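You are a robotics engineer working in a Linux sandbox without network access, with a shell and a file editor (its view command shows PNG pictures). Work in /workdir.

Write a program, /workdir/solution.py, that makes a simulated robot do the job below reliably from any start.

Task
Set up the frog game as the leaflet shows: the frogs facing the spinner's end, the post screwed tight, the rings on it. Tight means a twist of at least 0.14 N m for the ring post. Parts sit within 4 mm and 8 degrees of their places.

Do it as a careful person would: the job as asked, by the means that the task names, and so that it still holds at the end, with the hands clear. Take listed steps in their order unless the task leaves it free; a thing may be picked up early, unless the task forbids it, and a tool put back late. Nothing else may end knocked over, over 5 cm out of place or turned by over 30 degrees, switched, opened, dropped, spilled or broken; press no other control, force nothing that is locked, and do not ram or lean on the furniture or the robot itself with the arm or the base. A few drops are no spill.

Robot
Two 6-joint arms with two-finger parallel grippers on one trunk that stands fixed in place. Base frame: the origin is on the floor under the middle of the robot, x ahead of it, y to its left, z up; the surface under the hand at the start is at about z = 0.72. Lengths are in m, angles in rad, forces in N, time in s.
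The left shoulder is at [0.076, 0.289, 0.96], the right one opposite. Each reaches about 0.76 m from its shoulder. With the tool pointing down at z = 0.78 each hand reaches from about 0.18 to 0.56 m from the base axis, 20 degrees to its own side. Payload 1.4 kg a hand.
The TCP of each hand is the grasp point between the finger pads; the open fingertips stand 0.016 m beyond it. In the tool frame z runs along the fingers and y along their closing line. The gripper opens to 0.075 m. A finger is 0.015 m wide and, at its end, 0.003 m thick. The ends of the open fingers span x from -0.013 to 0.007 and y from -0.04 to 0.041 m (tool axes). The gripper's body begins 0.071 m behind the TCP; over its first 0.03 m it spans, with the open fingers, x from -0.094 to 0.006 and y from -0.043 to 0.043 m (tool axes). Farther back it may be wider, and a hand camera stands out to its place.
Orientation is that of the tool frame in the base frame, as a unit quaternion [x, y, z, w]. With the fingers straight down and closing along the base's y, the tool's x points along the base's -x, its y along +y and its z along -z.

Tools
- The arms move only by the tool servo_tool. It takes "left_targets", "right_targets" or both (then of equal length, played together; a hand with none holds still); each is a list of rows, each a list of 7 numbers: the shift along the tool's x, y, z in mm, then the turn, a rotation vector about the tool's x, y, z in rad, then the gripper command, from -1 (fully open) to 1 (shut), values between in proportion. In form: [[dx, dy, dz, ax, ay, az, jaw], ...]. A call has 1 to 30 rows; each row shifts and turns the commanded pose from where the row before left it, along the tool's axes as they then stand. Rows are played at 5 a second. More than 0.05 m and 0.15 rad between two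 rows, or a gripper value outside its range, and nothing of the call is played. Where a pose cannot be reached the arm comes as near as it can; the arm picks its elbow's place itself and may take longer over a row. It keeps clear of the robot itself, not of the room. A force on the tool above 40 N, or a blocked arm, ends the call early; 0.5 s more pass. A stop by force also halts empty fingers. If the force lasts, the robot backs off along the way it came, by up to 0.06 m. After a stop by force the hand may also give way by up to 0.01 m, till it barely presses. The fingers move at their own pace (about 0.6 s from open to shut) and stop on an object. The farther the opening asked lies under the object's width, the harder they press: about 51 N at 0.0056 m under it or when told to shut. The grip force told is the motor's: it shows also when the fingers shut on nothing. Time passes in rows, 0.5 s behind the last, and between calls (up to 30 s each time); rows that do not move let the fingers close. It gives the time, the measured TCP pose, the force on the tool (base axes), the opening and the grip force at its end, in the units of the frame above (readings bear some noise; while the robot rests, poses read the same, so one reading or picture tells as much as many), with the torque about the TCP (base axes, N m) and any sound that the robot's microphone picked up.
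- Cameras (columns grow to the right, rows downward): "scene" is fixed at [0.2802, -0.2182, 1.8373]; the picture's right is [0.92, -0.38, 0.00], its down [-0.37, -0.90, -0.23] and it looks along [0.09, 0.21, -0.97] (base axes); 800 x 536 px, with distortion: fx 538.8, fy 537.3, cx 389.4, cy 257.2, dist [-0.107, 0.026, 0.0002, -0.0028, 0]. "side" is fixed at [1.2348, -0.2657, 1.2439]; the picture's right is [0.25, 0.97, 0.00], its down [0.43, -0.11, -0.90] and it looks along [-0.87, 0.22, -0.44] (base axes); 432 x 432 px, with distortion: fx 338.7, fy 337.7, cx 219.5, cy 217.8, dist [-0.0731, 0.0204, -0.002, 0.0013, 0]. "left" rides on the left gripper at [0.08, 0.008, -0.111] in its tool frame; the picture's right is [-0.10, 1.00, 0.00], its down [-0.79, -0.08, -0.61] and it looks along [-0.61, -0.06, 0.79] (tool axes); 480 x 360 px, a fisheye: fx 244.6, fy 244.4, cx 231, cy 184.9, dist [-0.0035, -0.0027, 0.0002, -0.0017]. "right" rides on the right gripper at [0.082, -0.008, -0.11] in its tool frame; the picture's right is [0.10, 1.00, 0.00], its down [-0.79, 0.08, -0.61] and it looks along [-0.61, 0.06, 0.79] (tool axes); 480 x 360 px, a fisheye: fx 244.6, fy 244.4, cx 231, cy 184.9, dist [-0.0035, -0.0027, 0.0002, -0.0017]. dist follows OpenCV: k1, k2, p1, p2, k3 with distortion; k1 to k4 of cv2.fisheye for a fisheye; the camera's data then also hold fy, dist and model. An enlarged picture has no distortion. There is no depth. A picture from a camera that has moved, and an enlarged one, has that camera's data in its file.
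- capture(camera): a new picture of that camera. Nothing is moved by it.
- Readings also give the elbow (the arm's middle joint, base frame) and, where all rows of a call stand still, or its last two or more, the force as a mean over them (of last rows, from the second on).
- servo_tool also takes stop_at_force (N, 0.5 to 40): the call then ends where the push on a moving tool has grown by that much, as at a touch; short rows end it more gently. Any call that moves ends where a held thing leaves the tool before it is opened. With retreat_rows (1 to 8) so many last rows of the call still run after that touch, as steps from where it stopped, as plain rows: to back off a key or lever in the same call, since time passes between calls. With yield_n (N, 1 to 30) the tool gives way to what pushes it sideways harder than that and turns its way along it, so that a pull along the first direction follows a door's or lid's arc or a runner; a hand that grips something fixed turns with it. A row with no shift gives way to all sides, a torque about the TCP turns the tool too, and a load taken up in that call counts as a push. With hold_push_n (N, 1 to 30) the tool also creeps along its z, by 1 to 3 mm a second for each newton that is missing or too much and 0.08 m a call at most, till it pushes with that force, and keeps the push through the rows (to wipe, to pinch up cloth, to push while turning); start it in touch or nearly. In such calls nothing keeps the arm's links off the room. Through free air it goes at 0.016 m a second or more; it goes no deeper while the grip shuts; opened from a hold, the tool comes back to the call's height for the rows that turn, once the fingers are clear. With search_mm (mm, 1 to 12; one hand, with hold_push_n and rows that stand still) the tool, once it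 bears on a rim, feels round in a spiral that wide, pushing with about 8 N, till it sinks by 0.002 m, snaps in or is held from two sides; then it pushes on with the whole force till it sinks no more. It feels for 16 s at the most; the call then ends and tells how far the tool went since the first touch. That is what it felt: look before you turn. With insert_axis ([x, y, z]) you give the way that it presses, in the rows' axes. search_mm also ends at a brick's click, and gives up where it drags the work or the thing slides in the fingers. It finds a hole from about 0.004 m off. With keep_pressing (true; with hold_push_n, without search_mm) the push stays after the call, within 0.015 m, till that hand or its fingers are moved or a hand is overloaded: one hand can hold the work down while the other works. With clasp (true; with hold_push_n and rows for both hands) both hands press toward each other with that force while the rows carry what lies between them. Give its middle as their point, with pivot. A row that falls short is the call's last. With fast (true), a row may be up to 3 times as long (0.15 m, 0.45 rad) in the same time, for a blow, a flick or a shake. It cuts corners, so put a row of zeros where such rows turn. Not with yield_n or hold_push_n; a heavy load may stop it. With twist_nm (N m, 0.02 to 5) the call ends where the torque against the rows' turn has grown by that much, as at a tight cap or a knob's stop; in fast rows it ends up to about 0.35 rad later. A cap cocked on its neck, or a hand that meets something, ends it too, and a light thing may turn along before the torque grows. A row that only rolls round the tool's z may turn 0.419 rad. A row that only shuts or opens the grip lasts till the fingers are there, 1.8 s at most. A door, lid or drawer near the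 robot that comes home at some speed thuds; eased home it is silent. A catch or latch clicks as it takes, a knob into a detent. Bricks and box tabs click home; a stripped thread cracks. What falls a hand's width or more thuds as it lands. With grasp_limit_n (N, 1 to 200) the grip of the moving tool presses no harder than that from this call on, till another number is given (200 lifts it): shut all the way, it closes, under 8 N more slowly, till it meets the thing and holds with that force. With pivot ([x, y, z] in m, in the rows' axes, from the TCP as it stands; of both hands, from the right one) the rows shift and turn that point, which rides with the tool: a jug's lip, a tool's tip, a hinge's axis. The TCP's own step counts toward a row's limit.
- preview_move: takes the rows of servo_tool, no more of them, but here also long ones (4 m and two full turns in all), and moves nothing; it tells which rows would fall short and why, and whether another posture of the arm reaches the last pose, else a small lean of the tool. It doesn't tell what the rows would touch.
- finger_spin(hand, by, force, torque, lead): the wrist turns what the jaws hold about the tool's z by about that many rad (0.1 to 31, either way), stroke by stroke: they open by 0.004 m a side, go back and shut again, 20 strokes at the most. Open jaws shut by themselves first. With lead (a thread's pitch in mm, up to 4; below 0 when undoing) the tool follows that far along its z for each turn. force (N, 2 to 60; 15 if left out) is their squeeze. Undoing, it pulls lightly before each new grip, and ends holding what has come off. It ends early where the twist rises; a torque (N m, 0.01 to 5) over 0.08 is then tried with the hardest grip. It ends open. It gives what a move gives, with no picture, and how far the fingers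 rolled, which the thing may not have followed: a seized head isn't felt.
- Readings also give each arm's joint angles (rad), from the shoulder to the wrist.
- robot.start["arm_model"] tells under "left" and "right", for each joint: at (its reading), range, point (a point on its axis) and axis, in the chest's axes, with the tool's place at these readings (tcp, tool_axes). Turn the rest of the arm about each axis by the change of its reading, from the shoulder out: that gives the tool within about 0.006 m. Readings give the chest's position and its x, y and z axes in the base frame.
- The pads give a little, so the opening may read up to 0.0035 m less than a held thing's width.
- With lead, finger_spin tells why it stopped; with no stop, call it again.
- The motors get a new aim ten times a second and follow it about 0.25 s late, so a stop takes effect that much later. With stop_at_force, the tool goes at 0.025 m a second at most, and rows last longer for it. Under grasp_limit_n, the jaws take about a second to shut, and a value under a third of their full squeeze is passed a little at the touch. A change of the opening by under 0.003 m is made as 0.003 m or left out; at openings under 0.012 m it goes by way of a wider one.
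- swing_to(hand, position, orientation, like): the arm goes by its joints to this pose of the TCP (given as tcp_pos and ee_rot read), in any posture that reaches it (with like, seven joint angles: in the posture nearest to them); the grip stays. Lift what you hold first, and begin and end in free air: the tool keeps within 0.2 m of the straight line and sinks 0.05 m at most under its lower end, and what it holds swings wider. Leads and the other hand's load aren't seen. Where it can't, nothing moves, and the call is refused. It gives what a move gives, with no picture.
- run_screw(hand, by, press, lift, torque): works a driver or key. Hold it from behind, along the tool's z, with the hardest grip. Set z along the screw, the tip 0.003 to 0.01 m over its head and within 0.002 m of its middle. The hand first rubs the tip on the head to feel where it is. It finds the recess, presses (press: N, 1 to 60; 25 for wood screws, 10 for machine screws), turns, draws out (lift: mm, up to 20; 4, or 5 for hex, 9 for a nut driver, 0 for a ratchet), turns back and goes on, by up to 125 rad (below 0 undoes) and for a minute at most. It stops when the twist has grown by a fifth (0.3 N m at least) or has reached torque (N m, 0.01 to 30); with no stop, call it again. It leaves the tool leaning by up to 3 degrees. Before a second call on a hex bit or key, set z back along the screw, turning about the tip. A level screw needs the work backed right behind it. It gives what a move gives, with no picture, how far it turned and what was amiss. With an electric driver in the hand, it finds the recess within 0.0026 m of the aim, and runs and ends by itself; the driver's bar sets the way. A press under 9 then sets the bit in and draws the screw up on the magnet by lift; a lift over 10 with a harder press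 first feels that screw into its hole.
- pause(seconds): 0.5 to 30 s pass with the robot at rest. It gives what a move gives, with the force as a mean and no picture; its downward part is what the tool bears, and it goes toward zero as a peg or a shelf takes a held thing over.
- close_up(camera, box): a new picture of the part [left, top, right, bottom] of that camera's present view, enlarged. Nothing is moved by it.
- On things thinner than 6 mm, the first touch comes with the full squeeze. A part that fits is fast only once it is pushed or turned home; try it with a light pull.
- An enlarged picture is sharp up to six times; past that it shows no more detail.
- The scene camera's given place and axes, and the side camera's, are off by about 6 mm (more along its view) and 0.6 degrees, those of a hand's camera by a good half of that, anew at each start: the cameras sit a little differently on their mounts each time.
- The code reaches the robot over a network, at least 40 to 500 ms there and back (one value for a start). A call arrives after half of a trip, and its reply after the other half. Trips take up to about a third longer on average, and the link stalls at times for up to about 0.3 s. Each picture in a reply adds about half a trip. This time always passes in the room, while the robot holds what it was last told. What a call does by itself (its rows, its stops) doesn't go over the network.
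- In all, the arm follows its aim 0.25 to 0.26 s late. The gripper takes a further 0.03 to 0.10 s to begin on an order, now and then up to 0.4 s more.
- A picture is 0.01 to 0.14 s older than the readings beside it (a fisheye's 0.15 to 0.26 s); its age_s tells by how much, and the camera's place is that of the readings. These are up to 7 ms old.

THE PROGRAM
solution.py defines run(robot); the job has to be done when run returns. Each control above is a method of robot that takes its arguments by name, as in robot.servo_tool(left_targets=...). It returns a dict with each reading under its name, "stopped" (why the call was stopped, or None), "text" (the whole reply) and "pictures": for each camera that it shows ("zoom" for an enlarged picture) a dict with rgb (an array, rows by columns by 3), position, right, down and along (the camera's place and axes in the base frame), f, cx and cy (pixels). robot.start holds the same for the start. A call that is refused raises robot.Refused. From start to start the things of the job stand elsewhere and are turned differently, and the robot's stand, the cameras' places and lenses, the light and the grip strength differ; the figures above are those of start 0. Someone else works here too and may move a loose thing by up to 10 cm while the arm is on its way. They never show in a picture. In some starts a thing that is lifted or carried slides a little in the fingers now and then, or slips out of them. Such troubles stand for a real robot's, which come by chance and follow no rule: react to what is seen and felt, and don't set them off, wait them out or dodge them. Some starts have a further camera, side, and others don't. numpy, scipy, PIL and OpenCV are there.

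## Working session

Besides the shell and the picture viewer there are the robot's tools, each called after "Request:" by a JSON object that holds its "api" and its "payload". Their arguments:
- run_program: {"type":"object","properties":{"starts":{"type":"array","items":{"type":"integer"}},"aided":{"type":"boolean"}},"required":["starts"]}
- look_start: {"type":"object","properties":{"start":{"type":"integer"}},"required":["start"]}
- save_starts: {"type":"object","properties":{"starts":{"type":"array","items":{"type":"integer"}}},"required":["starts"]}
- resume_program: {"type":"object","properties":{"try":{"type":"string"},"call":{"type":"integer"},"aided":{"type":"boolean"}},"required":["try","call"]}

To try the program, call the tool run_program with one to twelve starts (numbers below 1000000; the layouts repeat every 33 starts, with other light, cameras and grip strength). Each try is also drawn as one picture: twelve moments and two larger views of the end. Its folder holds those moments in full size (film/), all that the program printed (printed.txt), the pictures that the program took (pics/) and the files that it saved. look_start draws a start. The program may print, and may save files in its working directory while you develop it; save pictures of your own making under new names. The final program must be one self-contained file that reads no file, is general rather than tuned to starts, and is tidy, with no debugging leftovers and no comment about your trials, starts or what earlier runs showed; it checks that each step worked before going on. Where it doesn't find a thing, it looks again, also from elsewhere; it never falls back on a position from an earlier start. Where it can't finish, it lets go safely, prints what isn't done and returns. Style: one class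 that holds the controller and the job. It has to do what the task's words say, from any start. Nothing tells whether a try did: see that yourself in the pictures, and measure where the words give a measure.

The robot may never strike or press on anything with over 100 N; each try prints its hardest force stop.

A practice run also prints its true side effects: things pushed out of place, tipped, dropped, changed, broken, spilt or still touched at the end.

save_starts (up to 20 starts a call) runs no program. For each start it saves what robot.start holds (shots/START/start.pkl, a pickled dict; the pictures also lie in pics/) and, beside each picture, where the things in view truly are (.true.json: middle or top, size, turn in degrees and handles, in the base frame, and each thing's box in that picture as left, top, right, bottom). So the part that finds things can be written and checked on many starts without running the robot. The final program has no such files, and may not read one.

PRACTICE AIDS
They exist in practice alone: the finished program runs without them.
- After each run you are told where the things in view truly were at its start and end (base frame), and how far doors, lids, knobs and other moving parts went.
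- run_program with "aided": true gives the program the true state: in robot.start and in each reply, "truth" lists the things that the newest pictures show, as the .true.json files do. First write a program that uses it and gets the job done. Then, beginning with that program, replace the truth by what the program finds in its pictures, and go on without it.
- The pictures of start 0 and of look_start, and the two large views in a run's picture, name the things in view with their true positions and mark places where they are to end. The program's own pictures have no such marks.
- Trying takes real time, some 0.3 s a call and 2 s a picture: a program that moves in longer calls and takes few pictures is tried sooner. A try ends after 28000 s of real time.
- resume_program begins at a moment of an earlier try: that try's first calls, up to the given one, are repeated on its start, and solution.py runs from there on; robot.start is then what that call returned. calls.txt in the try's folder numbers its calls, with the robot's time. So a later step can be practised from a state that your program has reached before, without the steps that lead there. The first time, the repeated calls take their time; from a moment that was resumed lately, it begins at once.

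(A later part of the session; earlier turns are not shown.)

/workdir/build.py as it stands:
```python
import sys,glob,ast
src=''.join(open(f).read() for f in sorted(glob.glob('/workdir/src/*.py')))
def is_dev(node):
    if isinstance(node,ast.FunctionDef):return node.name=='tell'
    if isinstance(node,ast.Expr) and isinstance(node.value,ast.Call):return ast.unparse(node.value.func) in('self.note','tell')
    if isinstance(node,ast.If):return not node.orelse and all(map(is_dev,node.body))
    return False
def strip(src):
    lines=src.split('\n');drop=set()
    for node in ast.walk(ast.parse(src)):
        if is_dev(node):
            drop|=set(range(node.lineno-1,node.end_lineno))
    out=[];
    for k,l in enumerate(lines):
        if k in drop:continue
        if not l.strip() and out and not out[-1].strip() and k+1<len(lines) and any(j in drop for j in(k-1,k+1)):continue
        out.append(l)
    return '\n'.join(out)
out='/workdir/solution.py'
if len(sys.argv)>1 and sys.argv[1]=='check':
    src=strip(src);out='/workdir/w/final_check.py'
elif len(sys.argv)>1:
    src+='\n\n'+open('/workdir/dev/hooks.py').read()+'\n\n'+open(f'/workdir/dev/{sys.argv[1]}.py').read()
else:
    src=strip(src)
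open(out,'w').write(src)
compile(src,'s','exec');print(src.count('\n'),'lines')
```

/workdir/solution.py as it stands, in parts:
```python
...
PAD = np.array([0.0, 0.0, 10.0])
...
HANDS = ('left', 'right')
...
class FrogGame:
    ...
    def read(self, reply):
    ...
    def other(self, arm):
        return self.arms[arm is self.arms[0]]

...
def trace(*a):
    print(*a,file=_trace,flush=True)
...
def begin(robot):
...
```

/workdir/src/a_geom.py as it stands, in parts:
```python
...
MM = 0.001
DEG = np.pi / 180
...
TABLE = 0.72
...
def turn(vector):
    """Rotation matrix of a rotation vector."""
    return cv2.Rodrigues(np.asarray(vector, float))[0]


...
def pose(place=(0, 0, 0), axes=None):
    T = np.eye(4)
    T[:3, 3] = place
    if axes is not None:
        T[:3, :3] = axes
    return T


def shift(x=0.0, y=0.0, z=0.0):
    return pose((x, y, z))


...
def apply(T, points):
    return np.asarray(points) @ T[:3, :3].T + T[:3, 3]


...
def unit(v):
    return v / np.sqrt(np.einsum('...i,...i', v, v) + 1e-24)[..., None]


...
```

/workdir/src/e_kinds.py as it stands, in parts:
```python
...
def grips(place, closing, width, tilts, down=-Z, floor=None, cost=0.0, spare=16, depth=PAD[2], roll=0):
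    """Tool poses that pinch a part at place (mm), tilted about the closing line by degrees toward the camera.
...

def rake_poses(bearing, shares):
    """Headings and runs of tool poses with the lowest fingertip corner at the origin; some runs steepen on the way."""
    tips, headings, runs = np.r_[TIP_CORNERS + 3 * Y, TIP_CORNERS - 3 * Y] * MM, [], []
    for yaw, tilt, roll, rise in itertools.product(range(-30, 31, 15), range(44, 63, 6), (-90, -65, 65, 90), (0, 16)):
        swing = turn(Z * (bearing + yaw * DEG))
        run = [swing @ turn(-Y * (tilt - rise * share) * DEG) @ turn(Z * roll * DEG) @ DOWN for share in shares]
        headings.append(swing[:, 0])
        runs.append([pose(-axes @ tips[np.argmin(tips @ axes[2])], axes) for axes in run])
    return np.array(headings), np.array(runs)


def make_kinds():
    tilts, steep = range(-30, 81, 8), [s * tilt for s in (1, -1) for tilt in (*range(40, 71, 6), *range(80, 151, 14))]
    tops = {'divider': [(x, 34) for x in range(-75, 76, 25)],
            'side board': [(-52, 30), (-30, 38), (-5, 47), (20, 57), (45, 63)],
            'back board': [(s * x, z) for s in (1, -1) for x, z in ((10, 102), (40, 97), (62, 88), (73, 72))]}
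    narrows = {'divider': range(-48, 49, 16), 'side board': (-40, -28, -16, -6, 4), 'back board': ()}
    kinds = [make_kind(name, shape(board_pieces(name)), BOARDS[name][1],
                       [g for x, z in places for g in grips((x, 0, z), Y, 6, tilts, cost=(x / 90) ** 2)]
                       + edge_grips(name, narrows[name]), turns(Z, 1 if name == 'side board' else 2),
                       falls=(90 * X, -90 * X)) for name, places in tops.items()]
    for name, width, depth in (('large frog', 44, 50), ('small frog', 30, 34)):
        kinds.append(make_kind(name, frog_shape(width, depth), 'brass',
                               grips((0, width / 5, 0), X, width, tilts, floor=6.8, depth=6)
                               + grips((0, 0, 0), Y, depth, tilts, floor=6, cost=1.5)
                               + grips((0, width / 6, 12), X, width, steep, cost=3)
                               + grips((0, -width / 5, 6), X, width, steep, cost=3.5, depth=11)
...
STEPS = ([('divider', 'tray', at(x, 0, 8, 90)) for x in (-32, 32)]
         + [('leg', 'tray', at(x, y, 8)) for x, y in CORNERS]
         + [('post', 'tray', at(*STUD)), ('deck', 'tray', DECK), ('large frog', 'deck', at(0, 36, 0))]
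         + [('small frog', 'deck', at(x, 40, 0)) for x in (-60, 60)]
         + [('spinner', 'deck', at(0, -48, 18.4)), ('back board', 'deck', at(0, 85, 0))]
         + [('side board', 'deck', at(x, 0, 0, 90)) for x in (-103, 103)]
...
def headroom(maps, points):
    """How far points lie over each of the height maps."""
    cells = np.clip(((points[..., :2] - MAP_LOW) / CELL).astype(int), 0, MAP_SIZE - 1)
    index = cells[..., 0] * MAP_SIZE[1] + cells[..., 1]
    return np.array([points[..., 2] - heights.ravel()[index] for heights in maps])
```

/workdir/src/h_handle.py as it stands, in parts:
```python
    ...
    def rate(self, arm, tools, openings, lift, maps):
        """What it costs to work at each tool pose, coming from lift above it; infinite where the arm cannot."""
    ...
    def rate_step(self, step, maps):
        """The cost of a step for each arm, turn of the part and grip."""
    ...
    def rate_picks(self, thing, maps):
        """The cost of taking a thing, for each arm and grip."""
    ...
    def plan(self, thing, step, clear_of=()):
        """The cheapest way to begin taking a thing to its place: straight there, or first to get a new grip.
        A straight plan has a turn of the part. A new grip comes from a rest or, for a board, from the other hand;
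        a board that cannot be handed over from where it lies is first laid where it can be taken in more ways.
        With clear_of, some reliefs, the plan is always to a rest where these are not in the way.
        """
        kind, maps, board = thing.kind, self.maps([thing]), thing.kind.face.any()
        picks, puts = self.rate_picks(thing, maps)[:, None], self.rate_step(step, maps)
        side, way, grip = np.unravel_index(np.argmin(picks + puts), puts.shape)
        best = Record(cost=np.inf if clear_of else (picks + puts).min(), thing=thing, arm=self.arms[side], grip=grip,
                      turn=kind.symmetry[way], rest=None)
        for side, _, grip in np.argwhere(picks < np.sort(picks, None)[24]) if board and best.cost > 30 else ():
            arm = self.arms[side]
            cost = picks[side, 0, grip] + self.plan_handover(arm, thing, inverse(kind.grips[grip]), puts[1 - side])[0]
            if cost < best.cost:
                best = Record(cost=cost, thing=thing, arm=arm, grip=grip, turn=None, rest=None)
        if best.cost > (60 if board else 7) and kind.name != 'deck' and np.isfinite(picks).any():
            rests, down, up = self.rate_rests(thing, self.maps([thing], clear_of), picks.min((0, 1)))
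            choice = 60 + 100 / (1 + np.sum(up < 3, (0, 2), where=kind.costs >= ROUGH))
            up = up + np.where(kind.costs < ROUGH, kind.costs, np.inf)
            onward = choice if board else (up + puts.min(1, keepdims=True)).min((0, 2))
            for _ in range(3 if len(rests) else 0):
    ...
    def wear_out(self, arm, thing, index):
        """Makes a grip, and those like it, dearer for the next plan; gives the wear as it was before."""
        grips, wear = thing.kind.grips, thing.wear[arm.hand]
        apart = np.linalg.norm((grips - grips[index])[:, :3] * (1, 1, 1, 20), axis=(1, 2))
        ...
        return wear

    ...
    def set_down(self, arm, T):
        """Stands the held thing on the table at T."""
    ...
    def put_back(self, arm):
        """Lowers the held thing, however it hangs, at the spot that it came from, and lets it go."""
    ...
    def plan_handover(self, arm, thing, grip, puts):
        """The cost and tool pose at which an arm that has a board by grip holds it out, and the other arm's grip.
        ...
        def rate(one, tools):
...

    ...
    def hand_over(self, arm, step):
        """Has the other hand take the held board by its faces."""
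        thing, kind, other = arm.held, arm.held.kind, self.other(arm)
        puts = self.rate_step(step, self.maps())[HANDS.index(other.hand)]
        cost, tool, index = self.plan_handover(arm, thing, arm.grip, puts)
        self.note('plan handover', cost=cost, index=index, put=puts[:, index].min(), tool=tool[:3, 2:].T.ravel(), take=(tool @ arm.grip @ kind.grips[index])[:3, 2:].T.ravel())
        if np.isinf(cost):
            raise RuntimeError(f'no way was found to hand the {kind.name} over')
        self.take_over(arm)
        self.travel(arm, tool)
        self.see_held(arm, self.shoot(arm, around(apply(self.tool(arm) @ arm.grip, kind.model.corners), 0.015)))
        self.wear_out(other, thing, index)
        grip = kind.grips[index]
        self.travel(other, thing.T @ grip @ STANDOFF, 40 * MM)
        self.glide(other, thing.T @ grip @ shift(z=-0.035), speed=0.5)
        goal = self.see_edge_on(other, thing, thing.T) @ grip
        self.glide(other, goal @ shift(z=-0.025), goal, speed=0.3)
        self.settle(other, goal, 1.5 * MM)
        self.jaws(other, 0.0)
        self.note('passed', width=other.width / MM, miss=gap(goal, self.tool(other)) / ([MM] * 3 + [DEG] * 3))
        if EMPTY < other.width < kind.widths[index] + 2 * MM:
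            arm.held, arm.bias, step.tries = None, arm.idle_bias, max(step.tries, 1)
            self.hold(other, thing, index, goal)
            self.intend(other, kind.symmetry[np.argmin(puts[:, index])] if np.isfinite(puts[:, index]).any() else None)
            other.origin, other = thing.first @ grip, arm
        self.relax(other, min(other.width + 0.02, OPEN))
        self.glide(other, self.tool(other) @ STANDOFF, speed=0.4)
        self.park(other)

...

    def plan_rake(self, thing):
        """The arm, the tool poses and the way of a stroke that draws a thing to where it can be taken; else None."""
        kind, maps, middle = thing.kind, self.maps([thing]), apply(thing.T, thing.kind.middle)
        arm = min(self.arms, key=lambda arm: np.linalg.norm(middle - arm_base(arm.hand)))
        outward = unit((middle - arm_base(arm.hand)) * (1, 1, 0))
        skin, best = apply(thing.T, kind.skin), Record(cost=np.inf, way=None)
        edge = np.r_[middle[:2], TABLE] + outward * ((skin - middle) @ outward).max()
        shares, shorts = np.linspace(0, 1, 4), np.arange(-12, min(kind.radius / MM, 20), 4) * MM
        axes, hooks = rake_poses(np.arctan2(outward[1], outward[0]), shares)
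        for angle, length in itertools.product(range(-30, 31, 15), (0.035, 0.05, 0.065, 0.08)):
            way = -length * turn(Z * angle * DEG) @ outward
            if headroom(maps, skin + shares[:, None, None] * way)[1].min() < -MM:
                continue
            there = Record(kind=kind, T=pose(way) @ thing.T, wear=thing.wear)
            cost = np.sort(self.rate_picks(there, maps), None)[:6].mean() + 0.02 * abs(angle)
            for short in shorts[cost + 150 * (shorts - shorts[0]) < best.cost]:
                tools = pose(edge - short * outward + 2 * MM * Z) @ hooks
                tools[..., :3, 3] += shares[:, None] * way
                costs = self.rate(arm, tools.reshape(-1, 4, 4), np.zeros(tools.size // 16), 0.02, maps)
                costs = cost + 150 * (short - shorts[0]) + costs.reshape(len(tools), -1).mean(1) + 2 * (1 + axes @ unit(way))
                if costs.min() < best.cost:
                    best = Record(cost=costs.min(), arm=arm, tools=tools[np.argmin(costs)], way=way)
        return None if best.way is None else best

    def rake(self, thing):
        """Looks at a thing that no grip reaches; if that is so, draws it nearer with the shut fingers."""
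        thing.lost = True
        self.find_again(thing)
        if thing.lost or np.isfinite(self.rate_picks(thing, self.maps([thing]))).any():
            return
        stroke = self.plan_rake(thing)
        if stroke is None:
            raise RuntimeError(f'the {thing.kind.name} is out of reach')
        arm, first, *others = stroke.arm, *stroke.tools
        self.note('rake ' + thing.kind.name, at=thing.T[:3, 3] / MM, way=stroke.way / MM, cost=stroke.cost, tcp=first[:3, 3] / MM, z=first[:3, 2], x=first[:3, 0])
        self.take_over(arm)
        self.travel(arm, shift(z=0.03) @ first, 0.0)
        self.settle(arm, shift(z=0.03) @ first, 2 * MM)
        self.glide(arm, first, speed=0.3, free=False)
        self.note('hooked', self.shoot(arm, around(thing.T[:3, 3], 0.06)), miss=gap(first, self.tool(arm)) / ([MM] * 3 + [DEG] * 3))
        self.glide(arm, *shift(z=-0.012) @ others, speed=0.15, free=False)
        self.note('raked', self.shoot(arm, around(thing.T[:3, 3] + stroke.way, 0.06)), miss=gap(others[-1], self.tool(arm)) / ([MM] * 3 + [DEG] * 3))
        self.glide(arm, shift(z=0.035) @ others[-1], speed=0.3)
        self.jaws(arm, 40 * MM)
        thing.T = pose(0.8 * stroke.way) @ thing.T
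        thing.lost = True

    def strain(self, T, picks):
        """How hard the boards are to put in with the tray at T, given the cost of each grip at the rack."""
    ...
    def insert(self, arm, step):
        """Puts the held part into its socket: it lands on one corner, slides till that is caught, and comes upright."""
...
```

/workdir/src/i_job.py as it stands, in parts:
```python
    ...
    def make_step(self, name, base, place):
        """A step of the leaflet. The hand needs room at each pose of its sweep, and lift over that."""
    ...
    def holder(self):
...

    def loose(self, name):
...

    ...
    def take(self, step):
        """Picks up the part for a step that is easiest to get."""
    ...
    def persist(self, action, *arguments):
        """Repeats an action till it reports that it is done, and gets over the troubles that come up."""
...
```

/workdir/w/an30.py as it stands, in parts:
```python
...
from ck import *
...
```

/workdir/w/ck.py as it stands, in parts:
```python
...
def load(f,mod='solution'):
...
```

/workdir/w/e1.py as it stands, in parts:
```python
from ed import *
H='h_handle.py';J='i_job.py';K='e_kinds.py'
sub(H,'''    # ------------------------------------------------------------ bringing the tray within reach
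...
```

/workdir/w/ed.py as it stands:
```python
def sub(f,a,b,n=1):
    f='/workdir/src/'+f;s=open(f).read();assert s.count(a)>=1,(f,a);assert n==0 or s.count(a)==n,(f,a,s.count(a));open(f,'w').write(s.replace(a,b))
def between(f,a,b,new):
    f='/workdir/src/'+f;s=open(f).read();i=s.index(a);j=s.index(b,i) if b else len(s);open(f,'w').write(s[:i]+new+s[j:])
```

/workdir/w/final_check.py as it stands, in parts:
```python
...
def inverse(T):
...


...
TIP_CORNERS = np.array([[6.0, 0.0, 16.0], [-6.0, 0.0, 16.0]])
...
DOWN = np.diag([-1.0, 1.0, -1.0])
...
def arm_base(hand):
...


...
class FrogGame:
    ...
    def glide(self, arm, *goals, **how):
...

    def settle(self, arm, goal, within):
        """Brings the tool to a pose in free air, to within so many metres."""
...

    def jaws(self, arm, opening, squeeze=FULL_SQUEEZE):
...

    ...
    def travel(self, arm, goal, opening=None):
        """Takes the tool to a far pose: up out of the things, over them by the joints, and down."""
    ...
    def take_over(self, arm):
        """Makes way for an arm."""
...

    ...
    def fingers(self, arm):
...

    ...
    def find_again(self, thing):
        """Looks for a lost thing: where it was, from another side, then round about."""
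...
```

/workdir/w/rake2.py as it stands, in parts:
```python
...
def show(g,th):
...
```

```bash
cd /workdir/w && cat > e2.py <<'E'
from ed import *
H='h_handle.py';J='i_job.py';K='e_kinds.py'
between(H,'''    def plan_rake(self, thing):''','''    def rake(self, thing):''','''    def plan_rake(self, thing):
        """The arm, the tool poses and the way of a stroke that draws a thing to where it can be taken; else None."""
        kind, maps, middle = thing.kind, self.maps([thing]), apply(thing.T, thing.kind.middle)
        arm = min(self.arms, key=lambda arm: np.linalg.norm(middle - arm_base(arm.hand)))
        outward = unit((middle - arm_base(arm.hand)) * (1, 1, 0))
        skin, shares = apply(shift(z=3 * MM) @ thing.T, kind.skin), np.linspace(0, 1, 4)[:, None, None]
        hooks, best = rake_poses(np.arctan2(outward[1], outward[0])), Record(cost=np.inf, way=None)
        near = np.where(np.einsum('aij,bij->ab', hooks[:, :3, :3], hooks[:, :3, :3]) > 2.92, 0, np.inf)
        for angle, length in itertools.product(range(-45, 46, 15), (0.035, 0.05, 0.065, 0.08, 0.1)):
            way = -length * turn(Z * angle * DEG) @ outward
            picks = self.rate_picks(Record(kind=kind, T=pose(way) @ thing.T, wear=thing.wear), maps)
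            if np.isinf(picks).all() or headroom(maps, skin + shares * way)[1].min() < 0:
                continue
            edge = np.r_[middle[:2], TABLE + 2 * MM] + unit(way) * ((skin - middle) @ unit(way)).min()
            askew = 1 + unit(hooks[:, :2, 2]) @ unit(way[:2])
            for short in np.arange(-12 * MM, min(0.6 * kind.radius, 0.02), 4 * MM):
                cost = 16 / np.sqrt(np.isfinite(picks).sum()) + 15 * length + 250 * short
                if cost < best.cost:
                    tools = np.array([pose(edge + short * unit(way) + share * way) @ hooks for share in shares.ravel()])
                    costs = [self.rate(arm, row, np.zeros(len(row)), 0.02, maps) / 4 + 3 * askew for row in tools]
                    more, run = cheapest_run(costs, near)
                    if cost + more < best.cost:
                        best = Record(cost=cost + more, arm=arm, tools=tools[range(len(run)), run], way=way)
        return None if best.way is None else best

''')
between(K,'''def rake_poses(''','''def make_kinds():''','''def rake_poses(bearing):
    """Poses of a shut hand that points along a bearing and lies flat, with its lowest fingertip at the origin."""
    tips, found = np.r_[TIP_CORNERS + 3 * Y, TIP_CORNERS - 3 * Y] * MM, []
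    for yaw, tilt, roll, side in itertools.product(range(-40, 41, 10), range(35, 63, 4), range(50, 101, 10), (1, -1)):
        axes = turn(Z * (bearing + yaw * DEG)) @ turn(-Y * tilt * DEG) @ turn(Z * side * roll * DEG) @ DOWN
        found.append(pose(-axes @ tips[np.argmin(tips @ axes[2])], axes))
    return np.array(found)


def cheapest_run(costs, links):
    """The least sum of one cost from each row and of the links between their columns, and these columns."""
    totals = [costs[-1]]
    for row in costs[-2::-1]:
        totals.insert(0, row + (links + totals[0]).min(1))
    run = [np.argmin(totals[0])]
    for row in totals[1:]:
        run.append(np.argmin(links[run[-1]] + row))
    return totals[0].min(), run


''')
sub(K,'''for x, z in ((10, 102), (40, 97), (62, 88), (73, 72))]}''','''for x, z in ((10, 102), (40, 97), (62, 88), (73, 72), (76, 54))]}''')
sub(K,'''[g for x, z in places for g in grips((x, 0, z), Y, 6, tilts, cost=(x / 90) ** 2)]''','''[g for x, z in places for g in grips((x, 0, z), Y, 6, (*tilts, 82), cost=(x / 90) ** 2)]''')
E
python3 e2.py; cd ..; grep -n "def unit" -A4 src/a_geom.py; python3 build.py p3; sed -i 's/_\[06\]_/_[06]_/' w/rake2.py; cat >> w/rake2.py <<'E'
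for k in (2,7,18):
    S,g=load(glob.glob(f'/workdir/runs/066_start32/ck_*_{k}_*.pkl')[0]);print(k)
    show(g,max(g.loose('ring'),key=lambda t:t.T[0,3]))
E
OMP_NUM_THREADS=1 python3 w/rake2.py 2>&1 | cut -c1-260 | head -50; OMP_NUM_THREADS=1 python3 w/an30.py | grep -v "^left" | head -8
```

```text
73:def unit(v):
74-    return v / np.sqrt(np.einsum('...i,...i', v, v) + 1e-24)[..., None]
75-
76-
77-def cross(a, b):
2655 lines
/workdir/runs/066_start28/ck_0199_6_384.20.pkl
post [ 0.73 -0.21  0.73] t 2.1
  cost 5.317521295399638 way [-80.25  59.66   0.  ] tcp [ 0.01 -0.02  0.  ] z [ 0.76 -0.3  -0.57] [ 0.62 -0.38 -0.68] x [ 0.37  0.93 -0.  ] room [0.06 0.18 0.24 0.18] [0.04 0.17 0.23 0.17]
  then 15 15.51531283828091 True
spinner [ 0.77 -0.34  0.73] t 2.7
  cost 8.706621108528319 way [-74.33 -66.89   0.  ] tcp [0.01 0.02 0.  ] z [ 0.81  0.1  -0.57] [ 0.65  0.33 -0.68] x [ 0.12 -0.99 -0.  ] room [0.1  0.11 0.13 0.2 ] [0.08 0.1  0.13 0.19]
  then 7 14.286657605194884 True
/workdir/runs/066_start28/ck_0063_0_132.00.pkl
post [ 0.73 -0.21  0.73] t 1.0
  cost 16.746380526289432 way [-40.13  29.83   0.  ] tcp [ 0.01 -0.02  0.  ] z [ 0.76 -0.3  -0.57] [ 0.72 -0.29 -0.63] x [ 0.37  0.93 -0.  ] room [0.06 0.14 0.18 0.17] [0.04 0.13 0.17 0.16]
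  then 1 26.76332089580614 True
spinner [ 0.77 -0.34  0.73] t 3.7
  cost 8.86947904783538 way [-74.33 -66.89   0.  ] tcp [0.   0.02 0.  ] z [ 0.73  0.37 -0.57] [ 0.56  0.29 -0.78] x [ 0.45 -0.89 -0.  ] room [0.07 0.1  0.14 0.15] [0.06 0.09 0.14 0.15]
  then 7 13.915309951329071 True
ring [ 0.75 -0.1   0.72] t 0.6
  cost 10.009897316748024 way [-55.71 -57.42   0.  ] tcp [0.01 0.02 0.01] z [ 0.69  0.5  -0.52] [ 0.47  0.49 -0.73] x [ 0.3  -0.85 -0.43] room [0.11 0.13 0.19 0.19] [0.09 0.12 0.19 0.18]
  then 3 5.300748612156289 False
large frog left
2
ring [ 0.75 -0.1   0.72] t 1.4
  cost 6.258089615275745 way [-64.99  -0.98   0.  ] tcp [ 0.02 -0.    0.01] z [ 0.82 -0.06 -0.57] [ 0.68  0.07 -0.73] x [-0.03  0.99 -0.14] room [0.09 0.16 0.18 0.24] [0.07 0.15 0.18 0.24]
  then 7 2.8101317863509303 False
7
ring [ 0.75 -0.1   0.72] t 1.5
  cost 7.114813119138633 way [-56.78  31.64   0.  ] tcp [ 0.01 -0.02  0.01] z [ 0.79 -0.2  -0.57] [ 0.71 -0.18 -0.68] x [ 0.14  0.98 -0.14] room [0.1  0.15 0.19 0.16] [0.08 0.14 0.19 0.16]
  then 6 3.2595299657294987 False
18
ring [ 0.75 -0.1   0.72] t 2.4
  cost 3.529164062034609 way [-69.63 -71.77   0.  ] tcp [0.01 0.02 0.01] z [ 0.66  0.48 -0.57] [ 0.47  0.49 -0.73] x [ 0.59 -0.81 -0.  ] room [0.13 0.25 0.28 0.3 ] [0.12 0.24 0.28 0.3 ]
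  then 24 2.6478330069247096 False
home [0.57 0.15 0.72] -90.25707302526055 tray [0.53 0.14 0.72] -87.81132392335385 deck [0.53 0.14 0.81]
[0 6] [ 0 42]
right 112 pad [76.  0. 54.] z [-0.04  0.99 -0.14] x [ 0.01 -0.14 -0.99] room 0.15 0.143 clear 15.0 [ 0.35  1.28  0.82 -0.16  1.23  0.37]
right 219 pad [-76.   0.  54.] z [-0.04  0.99 -0.14] x [ 0.01 -0.14 -0.99] room 0.15 0.143 clear 15.0 [ 0.35  1.28  0.82 -0.16  1.23  0.37]
right 201 pad [-73.   0.  72.] z [-0.04  0.99 -0.14] x [ 0.01 -0.14 -0.99] room 0.144 0.13 clear 33.0 [ 0.35  1.25  0.8  -0.12  1.22  0.36]
right 96 pad [73.  0. 72.] z [-0.04  0.99 -0.14] x [ 0.01 -0.14 -0.99] room 0.144 0.13 clear 33.0 [ 0.35  1.25  0.8  -0.12  1.22  0.36]
right 76 pad [62.  0. 88.] z [-0.04  0.99 -0.14] x [ 0.01 -0.14 -0.99] room 0.122 0.1 clear 58.0 [ 0.37  1.25  0.75 -0.08  1.21  0.34]
right 179 pad [-62.   0.  88.] z [-0.04  0.99 -0.14] x [ 0.01 -0.14 -0.99] room 0.122 0.1 clear 58.0 [ 0.37  1.25  0.75 -0.08  1.21  0.34]
```

```bash
cd /workdir/w && cat > e3.py <<'E'
from ed import *
H='h_handle.py';J='i_job.py';K='e_kinds.py'
sub(K,'''(73, 72), (76, 54))]}''','''(73, 72))]}''')
sub(H,'''*shift(z=-0.012) @ others''','''*shift(z=-0.008) @ others''')
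sub(H,'''                      turn=kind.symmetry[way], rest=None)
        for side''','''                      turn=kind.symmetry[way], rest=None)
        if board and np.isinf(puts).all():
            return best
        for side''')
sub(H,'''        if np.isinf(cost):
            raise RuntimeError(f'no way was found to hand''','''        if np.isinf(cost) or np.isinf(both).all():
            raise RuntimeError(f'no way was found to hand''')
sub(H,'''        puts = self.rate_step(step, self.maps())[HANDS.index(other.hand)]
''','''        both = self.rate_step(step, self.maps())
        puts = both[HANDS.index(other.hand)]
''')
E
python3 e3.py; cd ..; cat > dev/p5.py <<'E'
def run(robot):
    g,tag=begin(robot)
    try:
        g.persist(g.clear_back)
        for name in ('post','spinner','ring'):
            th=max(g.loose(name),key=lambda t:t.first[0,3] if 0 else t.T[0,3])
            if th.T[0,3]<0.66:continue
            step=g.make_step(*next(r for r in STEPS if r[0]==name));step.part=th
            def get():
                if not g.holder():g.take(step)
                return bool(g.holder())
            g.persist(get);arm=g.holder()
            g.set_down(arm,arm.rest) if arm.rest is not None else g.put_back(arm)
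        print('DONE')
    except Exception as e:
        print('FAILED',e);trace(_tb.format_exc())
    g.persist(g.retire)
E
python3 build.py p5; cat > w/an30b.py <<'E'
import sys,glob,time;sys.path.insert(0,'/workdir/w')
from ck import *
S,g=load(glob.glob('/workdir/runs/066_start30/ck_*_12_*.pkl')[0])
from solution import *
step=g.make_step(*STEPS[12]);th=g.loose('back board')[0];p=g.plan(th,step);G=th.kind.grips[p.grip]
print(p.cost,p.arm.hand,p.turn is not None,p.rest is not None,apply(G,PAD*MM)/MM,G[:3,2])
puts=g.rate_step(step,g.maps([th]));print(np.sort(puts,None)[:6])
for k in (13,14):
    step=g.make_step(*STEPS[k]);print([ (round(p.cost,1),p.arm.hand,p.turn is not None) for p in [g.plan(t,step) for t in g.loose('side board')]])
E
OMP_NUM_THREADS=1 python3 w/an30b.py; ls runs/066_start32/ck_*_0_*
```

```text
2659 lines
19.542331115285855 right False False [-73.   0.  72.] [ 0.77  0.   -0.64]
[3.26 3.26 3.71 3.71  inf  inf]
[(np.float64(21.2), 'right', False), (np.float64(inf), 'left', True)]
[(np.float64(2.3), 'right', True), (np.float64(inf), 'left', True)]
runs/066_start32/ck_0032_0_87.00.pkl
```

Request:
{"api": "resume_program", "payload": {"try": "066_start28", "call": 63}}

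```text
start 28: the program ran to its end; ended at 435 s after 103 calls; force stops 0; side effects: none; picture: runs/068_start28/film.png
truly, at the start (base frame, m): green game deck middle [0.545, 0.319, 0.76], turned -93.0 degrees; blue lane divider middle [0.54, -0.192, 0.748], turned -4.0 degrees; red side board middle [0.535, -0.268, 0.763], turned -4.0 degrees; blue lane divider middle [0.537, -0.23, 0.748], turned -4.0 degrees; red side board middle [0.532, -0.306, 0.763], turned -4.0 degrees; yellow back board middle [0.529, -0.344, 0.783], turned -4.0 degrees; game leg middle [0.39, 0.335, 0.77], turned -95.0 degrees; game leg middle [0.385, 0.284, 0.77], turned -95.0 degrees; game leg middle [0.38, 0.232, 0.77], turned -95.0 degrees; game leg middle [0.376, 0.18, 0.77], turned -95.0 degrees; large brass frog middle [0.353, -0.203, 0.749], turned 90.0 degrees; small brass frog middle [0.395, -0.371, 0.742], turned -12.0 degrees; small brass frog middle [0.315, -0.117, 0.742], turned 87.0 degrees; paddle spinner middle [0.765, -0.353, 0.73], turned 137.0 degrees; brass throwing ring middle [0.36, -0.279, 0.724], turned 168.0 degrees; brass throwing ring middle [0.545, -0.411, 0.724], turned 95.0 degrees
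truly, at the end (base frame, m): green game deck middle [0.545, 0.319, 0.76], turned -93.0 degrees; blue lane divider middle [0.54, -0.192, 0.748], turned -4.0 degrees; red side board middle [0.535, -0.268, 0.763], turned -4.0 degrees; blue lane divider middle [0.537, -0.23, 0.748], turned -4.0 degrees; red side board middle [0.532, -0.306, 0.763], turned -4.0 degrees; yellow back board middle [0.529, -0.344, 0.783], turned -4.0 degrees; game leg middle [0.39, 0.335, 0.77], turned -95.0 degrees; game leg middle [0.385, 0.284, 0.77], turned -95.0 degrees; game leg middle [0.38, 0.232, 0.77], turned -95.0 degrees; game leg middle [0.376, 0.18, 0.77], turned -95.0 degrees; large brass frog middle [0.353, -0.203, 0.749], turned 90.0 degrees; small brass frog middle [0.395, -0.371, 0.742], turned -12.0 degrees; small brass frog middle [0.315, -0.117, 0.742], turned 87.0 degrees; paddle spinner middle [0.702, -0.419, 0.73], turned 160.0 degrees; brass throwing ring middle [0.36, -0.279, 0.724], turned 168.0 degrees; brass throwing ring middle [0.545, -0.411, 0.724], turned 95.0 degrees
FAILED many tries have failed
```

```bash
cd /workdir; cut -c1-220 runs/068_start28/trace.txt | head -60
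```

```text
resumed /workdir/runs/066_start28/ck_0063_0_132.00.pkl
[65 147s] locate spinner sup=0.87 n=230 sh=1.00 off=[-4.78 -0.23 -0.31  0.34 -0.59  0.24]
[65 147s] rake spinner at=[ 770.11 -340.27  730.25] way=[-74.6  -66.59   0.  ] cost=9.66 tcp=[ 770.93 -330.32  735.52] z=[ 0.82  0.25 -0.52] x=[-0.1  -0.83 -0.55]
[69 157s] hooked miss=[ -6.78 -13.76  -3.07   1.5   -0.97  -0.41]
[72 165s] raked miss=[ -7.63 -17.52   1.77   2.82  -1.48  -2.08]
[76 171s] locate spinner sup=0.83 n=188 sh=1.00 off=[-4.99  8.31 -2.38  1.03  0.33 22.77]
[78 175s] locate post sup=0.77 n=202 sh=1.00 off=[ 0.04 -5.33  1.71 -0.24 -0.27 -0.07]
[78 175s] rake post at=[ 732.37 -212.27  733.6 ] way=[-63.88  48.16   0.  ] cost=12.78 tcp=[ 774.96 -224.36  733.63] z=[ 0.8  -0.17 -0.57] x=[ 0.21  0.98 -0.  ]
[82 186s] hooked miss=[ 0.98  7.59 -1.57 -0.72  0.15  0.24]
[84 193s] raked miss=[-3.48 12.58  2.68 -2.51 -0.72  1.99]
[88 199s] locate post sup=0.86 n=204 sh=1.00 off=[ -0.29 -11.19   8.63  -0.65   0.22  -0.11]
[88 199s] plan post hand=right cost=30.41 rest=True tilt=48.0 rough=True
[90 206s] locate post sup=0.88 n=164 sh=1.00 off=[-0.06 -2.13  2.82  0.06 -0.47 -0.31]
[92 212s] locate post sup=0.80 n=204 sh=1.00 off=[ 0.35  3.55 -2.43 -0.81  0.15  0.15]
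[92 212s] plan post hand=right cost=30.0 rest=True tilt=48.0 rough=True
[94 220s] locate post sup=0.90 n=162 sh=1.00 off=[-0.46 -4.32  2.31  0.72 -0.61 -0.17]
[96 225s] locate post sup=0.77 n=204 sh=1.00 off=[-0.56  4.11 -2.43 -0.7   0.15  0.15]
[96 225s] plan post hand=right cost=30.0 rest=True tilt=48.0 rough=True
[98 233s] locate post sup=0.91 n=162 sh=1.00 off=[-0.77 -3.11  2.78  0.8  -0.51 -0.18]
[100 238s] locate post sup=0.81 n=204 sh=1.00 off=[ 0.56  3.43 -2.2  -0.62  0.03  0.22]
[100 238s] plan post hand=right cost=30.6 rest=True tilt=48.0 rough=True
[102 246s] locate post sup=0.89 n=162 sh=1.00 off=[-0.49 -3.29  1.99  0.58 -0.5  -0.17]
[104 251s] locate post sup=0.80 n=204 sh=1.00 off=[ 0.06  2.29 -2.03 -1.08  0.09  0.36]
[104 251s] plan post hand=right cost=30.31 rest=True tilt=48.0 rough=True
[106 259s] locate post sup=0.90 n=162 sh=1.00 off=[-0.28 -3.28  1.99  1.18 -0.51 -0.17]
[108 264s] locate post sup=0.81 n=204 sh=1.00 off=[-0.01  3.99 -2.69 -0.8   0.17 -0.04]
[108 264s] plan post hand=right cost=29.89 rest=True tilt=48.0 rough=True
[110 272s] locate post sup=0.90 n=161 sh=1.00 off=[-0.53 -3.45  2.66  0.9  -0.53 -0.22]
[112 277s] locate post sup=0.85 n=204 sh=1.00 off=[ 0.63  3.32 -2.55 -0.22  0.17  0.46]
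[112 277s] plan post hand=right cost=30.37 rest=True tilt=48.0 rough=True
[114 286s] locate post sup=0.90 n=162 sh=1.00 off=[-0.22 -3.25  2.59  0.27 -0.52 -0.32]
[116 291s] locate post sup=0.82 n=204 sh=1.00 off=[-0.01  2.97 -2.06 -0.49 -0.04  0.33]
[116 291s] plan post hand=right cost=30.75 rest=True tilt=48.0 rough=True
[118 299s] locate post sup=0.90 n=162 sh=1.00 off=[-0.51 -3.82  2.01  0.56 -0.49 -0.22]
[120 304s] locate post sup=0.76 n=204 sh=1.00 off=[-0.4   4.29 -2.72 -0.65  0.18  0.23]
[120 304s] plan post hand=right cost=30.01 rest=True tilt=48.0 rough=True
[122 312s] locate post sup=0.88 n=162 sh=1.00 off=[-0.53 -4.6   2.21  0.68 -0.57 -0.21]
[124 317s] locate post sup=0.81 n=204 sh=1.00 off=[-0.22  3.81 -2.18 -0.98  0.16  0.2 ]
[124 317s] plan post hand=right cost=29.97 rest=True tilt=48.0 rough=True
[126 325s] locate post sup=0.91 n=162 sh=1.00 off=[-0.28 -2.74  2.52  0.92 -0.44 -0.15]
[128 330s] locate post sup=0.82 n=204 sh=1.00 off=[ 0.45  3.29 -2.21 -0.89  0.11  0.19]
[128 330s] plan post hand=right cost=30.12 rest=True tilt=48.0 rough=True
[130 338s] locate post sup=0.89 n=162 sh=1.00 off=[-0.73 -3.35  2.32  0.88 -0.62 -0.16]
[132 343s] locate post sup=0.80 n=204 sh=1.00 off=[ 0.46  2.72 -2.88 -0.86  0.12  0.32]
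[132 343s] plan post hand=right cost=29.74 rest=True tilt=48.0 rough=True
[134 351s] locate post sup=0.90 n=162 sh=1.00 off=[-0.43 -3.08  3.    1.   -0.59 -0.14]
[136 356s] locate post sup=0.83 n=204 sh=1.00 off=[ 0.08  3.05 -2.03 -0.29 -0.02  0.31]
[136 356s] rake post at=[ 693.83 -179.82  733.6 ] way=[-83.11  55.62   0.  ] cost=5.16 tcp=[ 739.12 -188.01  735.17] z=[ 0.78 -0.26 -0.57] x=[ 0.12  0.95 -0.28]
[141 368s] hooked miss=[-0.85  5.54 -0.63 -0.9   0.05  0.42]
[144 377s] raked miss=[-4.56  6.64  4.8  -1.78 -0.73  1.23]
[148 383s] locate post sup=0.85 n=206 sh=1.00 off=[  0.38 -15.55   5.21 -11.79   0.05  -1.81]
[148 383s] plan post hand=right cost=24.44 rest=True tilt=48.0 rough=True
[150 390s] locate post sup=0.91 n=133 sh=0.65 off=[ 0.76 -4.5   1.59 -2.27 -0.36 -0.55]
[150 390s] plan post hand=right cost=27.16 rest=True tilt=36.0 rough=True
[152 396s] locate post sup=0.88 n=188 sh=1.00 off=[ 1.02  3.4   0.54 -0.4  -0.31 -0.22]
[154 401s] locate post sup=0.85 n=205 sh=1.00 off=[ 0.29  1.62 -0.13  0.02  0.04  0.3 ]
[154 401s] plan post hand=right cost=28.35 rest=True tilt=36.0 rough=True
[156 409s] locate post sup=0.89 n=177 sh=1.00 off=[ 1.21 -3.86  0.5   0.3  -0.35 -0.17]
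[158 414s] locate post sup=0.84 n=206 sh=1.00 off=[ 1.58  2.37 -1.29  0.17  0.03 -0.07]
[158 414s] rake post at=[ 637.87 -147.72  733.6 ] way=[-48.44  12.39   0.  ] cost=4.04 tcp=[ 691.33 -139.23  737.9 ] z=[ 0.62 -0.28 -0.73] x=[-0.11  0.89 -0.44]
```

```bash
cd /workdir/w && cat > e4.py <<'E'
from ed import *
H='h_handle.py';J='i_job.py';K='e_kinds.py'
between(H,'''    def rake(self, thing):''','''    def strain(self''','''    def rake(self, thing):
        """Looks at a thing that no grip seems to reach and, unless many do, draws it nearer with the shut fingers."""
        thing.lost = True
        self.find_again(thing)
        if thing.lost or np.isfinite(self.rate_picks(thing, self.maps([thing]))).sum() > 12:
            return
        stroke = self.plan_rake(thing)
        if stroke is None:
            raise RuntimeError(f'the {thing.kind.name} is out of reach')
        arm, (first, *others) = stroke.arm, stroke.tools
        self.note('rake ' + thing.kind.name, at=thing.T[:3, 3] / MM, way=stroke.way / MM, cost=stroke.cost, tcp=first[:3, 3] / MM, z=first[:3, 2], x=first[:3, 0])
        self.take_over(arm)
        self.travel(arm, shift(z=0.03) @ first, 0.0)
        self.settle(arm, shift(z=0.03) @ first, 2 * MM)
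        thing.T, thing.lost = pose(0.9 * stroke.way) @ thing.T, True
        self.glide(arm, first, speed=0.3, free=False)
        self.glide(arm, *(shift(z=-8 * MM) @ others), speed=0.15, free=False)
        self.glide(arm, shift(z=0.035) @ others[-1], speed=0.3)
        self.jaws(arm, 40 * MM)
        self.find_again(thing)

''')
E
python3 e4.py; cd ..; python3 build.py p3; cat >> w/an30b.py <<'E'
step=g.make_step(*STEPS[12]);arm=p.arm;index=p.grip;k=th.kind;both=g.rate_step(step,g.maps([th]))
for n in range(6):
    other=g.other(arm);puts=both[HANDS.index(other.hand)]
    cost,tool,i=g.plan_handover(arm,th,inverse(k.grips[index]),puts)
    print(arm.hand,'->',other.hand,round(cost,1),apply(k.grips[i],PAD*MM)/MM,k.grips[i][:3,2],'put',puts[:,i].min())
    if np.isfinite(puts[:,i]).any() or np.isinf(cost):break
    g.wear_out(other,th,i);arm,index=other,i
E
OMP_NUM_THREADS=1 python3 w/an30b.py | tail -6; python3 build.py check; python3 w/lint.py; awk 'length>120' w/final_check.py; cat w/full.py | head -60
```

```text
2656 lines
19.542331115285855 right False False [-73.   0.  72.] [ 0.77  0.   -0.64]
[3.26 3.26 3.71 3.71  inf  inf]
[(np.float64(21.2), 'right', False), (np.float64(inf), 'left', True)]
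[(np.float64(2.3), 'right', True), (np.float64(inf), 'left', True)]
right -> left 17.8 [62.  0. 88.] [-0.5   0.   -0.87] put inf
left -> right 9.9 [-73.   0.  72.] [ 0.99  0.   -0.14] put 3.262889829366025
2513 lines
never called __init__
write-only attrs []
undefined set()
self attrs {'tray', 'robot', 'mat', 'plate', 'lenses', 'kinds', 'arms', 'home', 'guard', 'in_vain', 'reply', 'scene', 'things', 'deck'}
from stress import *
def tilt(p):return np.degrees(np.arccos(-(p.thing.T@p.thing.kind.grips[p.grip])[2,2]))
def full(s):
    t0=time.time();g.home=g.tray.T;out=[f'{(g.tray.T[:2,3]*1e3).round()}'];bad=0
    for k in range(4):
        p=g.plan_drag()
        if p is None:break
        g.tray.T=dragged(g.tray.T,p.point,p.way);out.append(f"DRAG{p.arm.hand[0]}{np.linalg.norm(p.way)*1e3:.0f}")
    if k:out.append(f'{((g.tray.T-g.home)[:2,3]*1e3).round()} {np.degrees(gap(g.home,g.tray.T)[5]):.0f}')
    for i,row in enumerate(STEPS):
        for _ in range(5 if not g.deck.placed else 0):
            p=g.plan_rescue()
            if p is None:break
            out.append(f'RESCUE {p.thing.kind.name}');p.thing.T=p.rest
        step=g.make_step(*row);txt='';loose=g.loose(row[0])
        if not loose:continue
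        for k in range(4):
            plan=min((g.plan(t,step) for t in loose),key=lambda p:p.cost)
            if not np.isfinite(plan.cost):
                maps=g.maps([plan.thing]);bad+=1
                txt+='['+''.join(a.hand[0] for a,p in zip(g.arms,g.rate_picks(plan.thing,maps)) if np.isfinite(p).any())+''.join(a.hand[0].upper() for a,p in zip(g.arms,g.rate_step(step,maps)) if np.isfinite(p).any())+f' {(apply(plan.thing.T,step.kind.middle)[:2]*1e3).round()}]';break
            txt+=f"{plan.arm.hand[0]}{plan.cost:.0f}/{tilt(plan):.0f}"+'R'*int(step.kind.costs[plan.grip]>=ROUGH)
            if plan.rest is None:break
            plan.thing.T=plan.rest;txt+='>';loose=[plan.thing]
        if plan.cost>4.5 or 'R' in txt or '-v' in sys.argv:out.append(row[0][:2]+':'+txt)
        plan.thing.T=step.base.T@step.seat;plan.thing.placed=True
    print(s,'BAD' if bad else 'ok',f'{time.time()-t0:.0f}s',' '.join(out),flush=True)
if __name__=='__main__':
    for s in eval(sys.argv[2]):
        rng=np.random.default_rng(s)
        for a in g.arms:a.offsets=rng.normal(0,1,6)*[0.005,0.01,0.005,0.05,0.02,0.05]
        (world if sys.argv[1]=='real' else random_world)(s);full(s)
```

```bash
cd /workdir && (OMP_NUM_THREADS=1 timeout 100 python3 w/full.py real "[0,1]" & OMP_NUM_THREADS=1 timeout 100 python3 w/full.py real "[2,25]"; wait) 2>&1 | cut -c1-250; rm -rf old/src_069; cp -r src old/src_069; python3 build.py && grep -n "note\|tell(\|print\|open(" solution.py | head; python3 -c "
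import ast;t=ast.parse(open('solution.py').read());print([n.name for n in t.body if isinstance(n,ast.ClassDef)])"; head -30 solution.py
```

```text
2 ok 19s [515.  89.] DRAGl30 [-29.  -5.] 2 ba:r5/74
Traceback (most recent call last):
  File "/workdir/w/full.py", line 32, in <module>
    (world if sys.argv[1]=='real' else random_world)(s);full(s)
    ~~~~~~~~~~~~~~~~~~~~~~~~~~~~~~~~~~~~~~~~~~~~~~~~^^^
  File "/workdir/w/plan.py", line 8, in world
    g.things=[];[g.add(n,T) for n,T in W[s]]
                                       ~^^^
KeyError: 25
0 ok 27s [457.  -5.]
1 ok 24s [442.  60.]
2513 lines
2212:        """Turns the held post clockwise by its shaft till it sits and the fingers slip; notes each stroke's twist."""
2287:        """Looks whether a part that was let go sits at its place; else notes where it is, or that it is lost."""
2442:        """Lets go of what is fast on the game, notes what has left a hand, and puts back what is not held well."""
2505:            print(f'Stopped, as {trouble}. Not done:', ', '.join(name for name, _, _ in left))
2509:            print(f'The hands are not clear, as {trouble}.')
['FrogGame']
"""Sets up the frog game with two soft arms, guided by edge models of the parts fitted to camera pictures."""
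import contextlib
import functools
import itertools
from types import SimpleNamespace as Record

import cv2
import numpy as np
from scipy.spatial import ConvexHull
from scipy.spatial.transform import Rotation

MM = 0.001
DEG = np.pi / 180
X, Y, Z = np.eye(3)
TABLE = 0.72


# ---------------------------------------------------------------- poses

def turn(vector):
    """Rotation matrix of a rotation vector."""
    return cv2.Rodrigues(np.asarray(vector, float))[0]


def turn_of(matrix):
    return Rotation.from_matrix(matrix[:3, :3]).as_rotvec()


def pose(place=(0, 0, 0), axes=None):
    T = np.eye(4)
```

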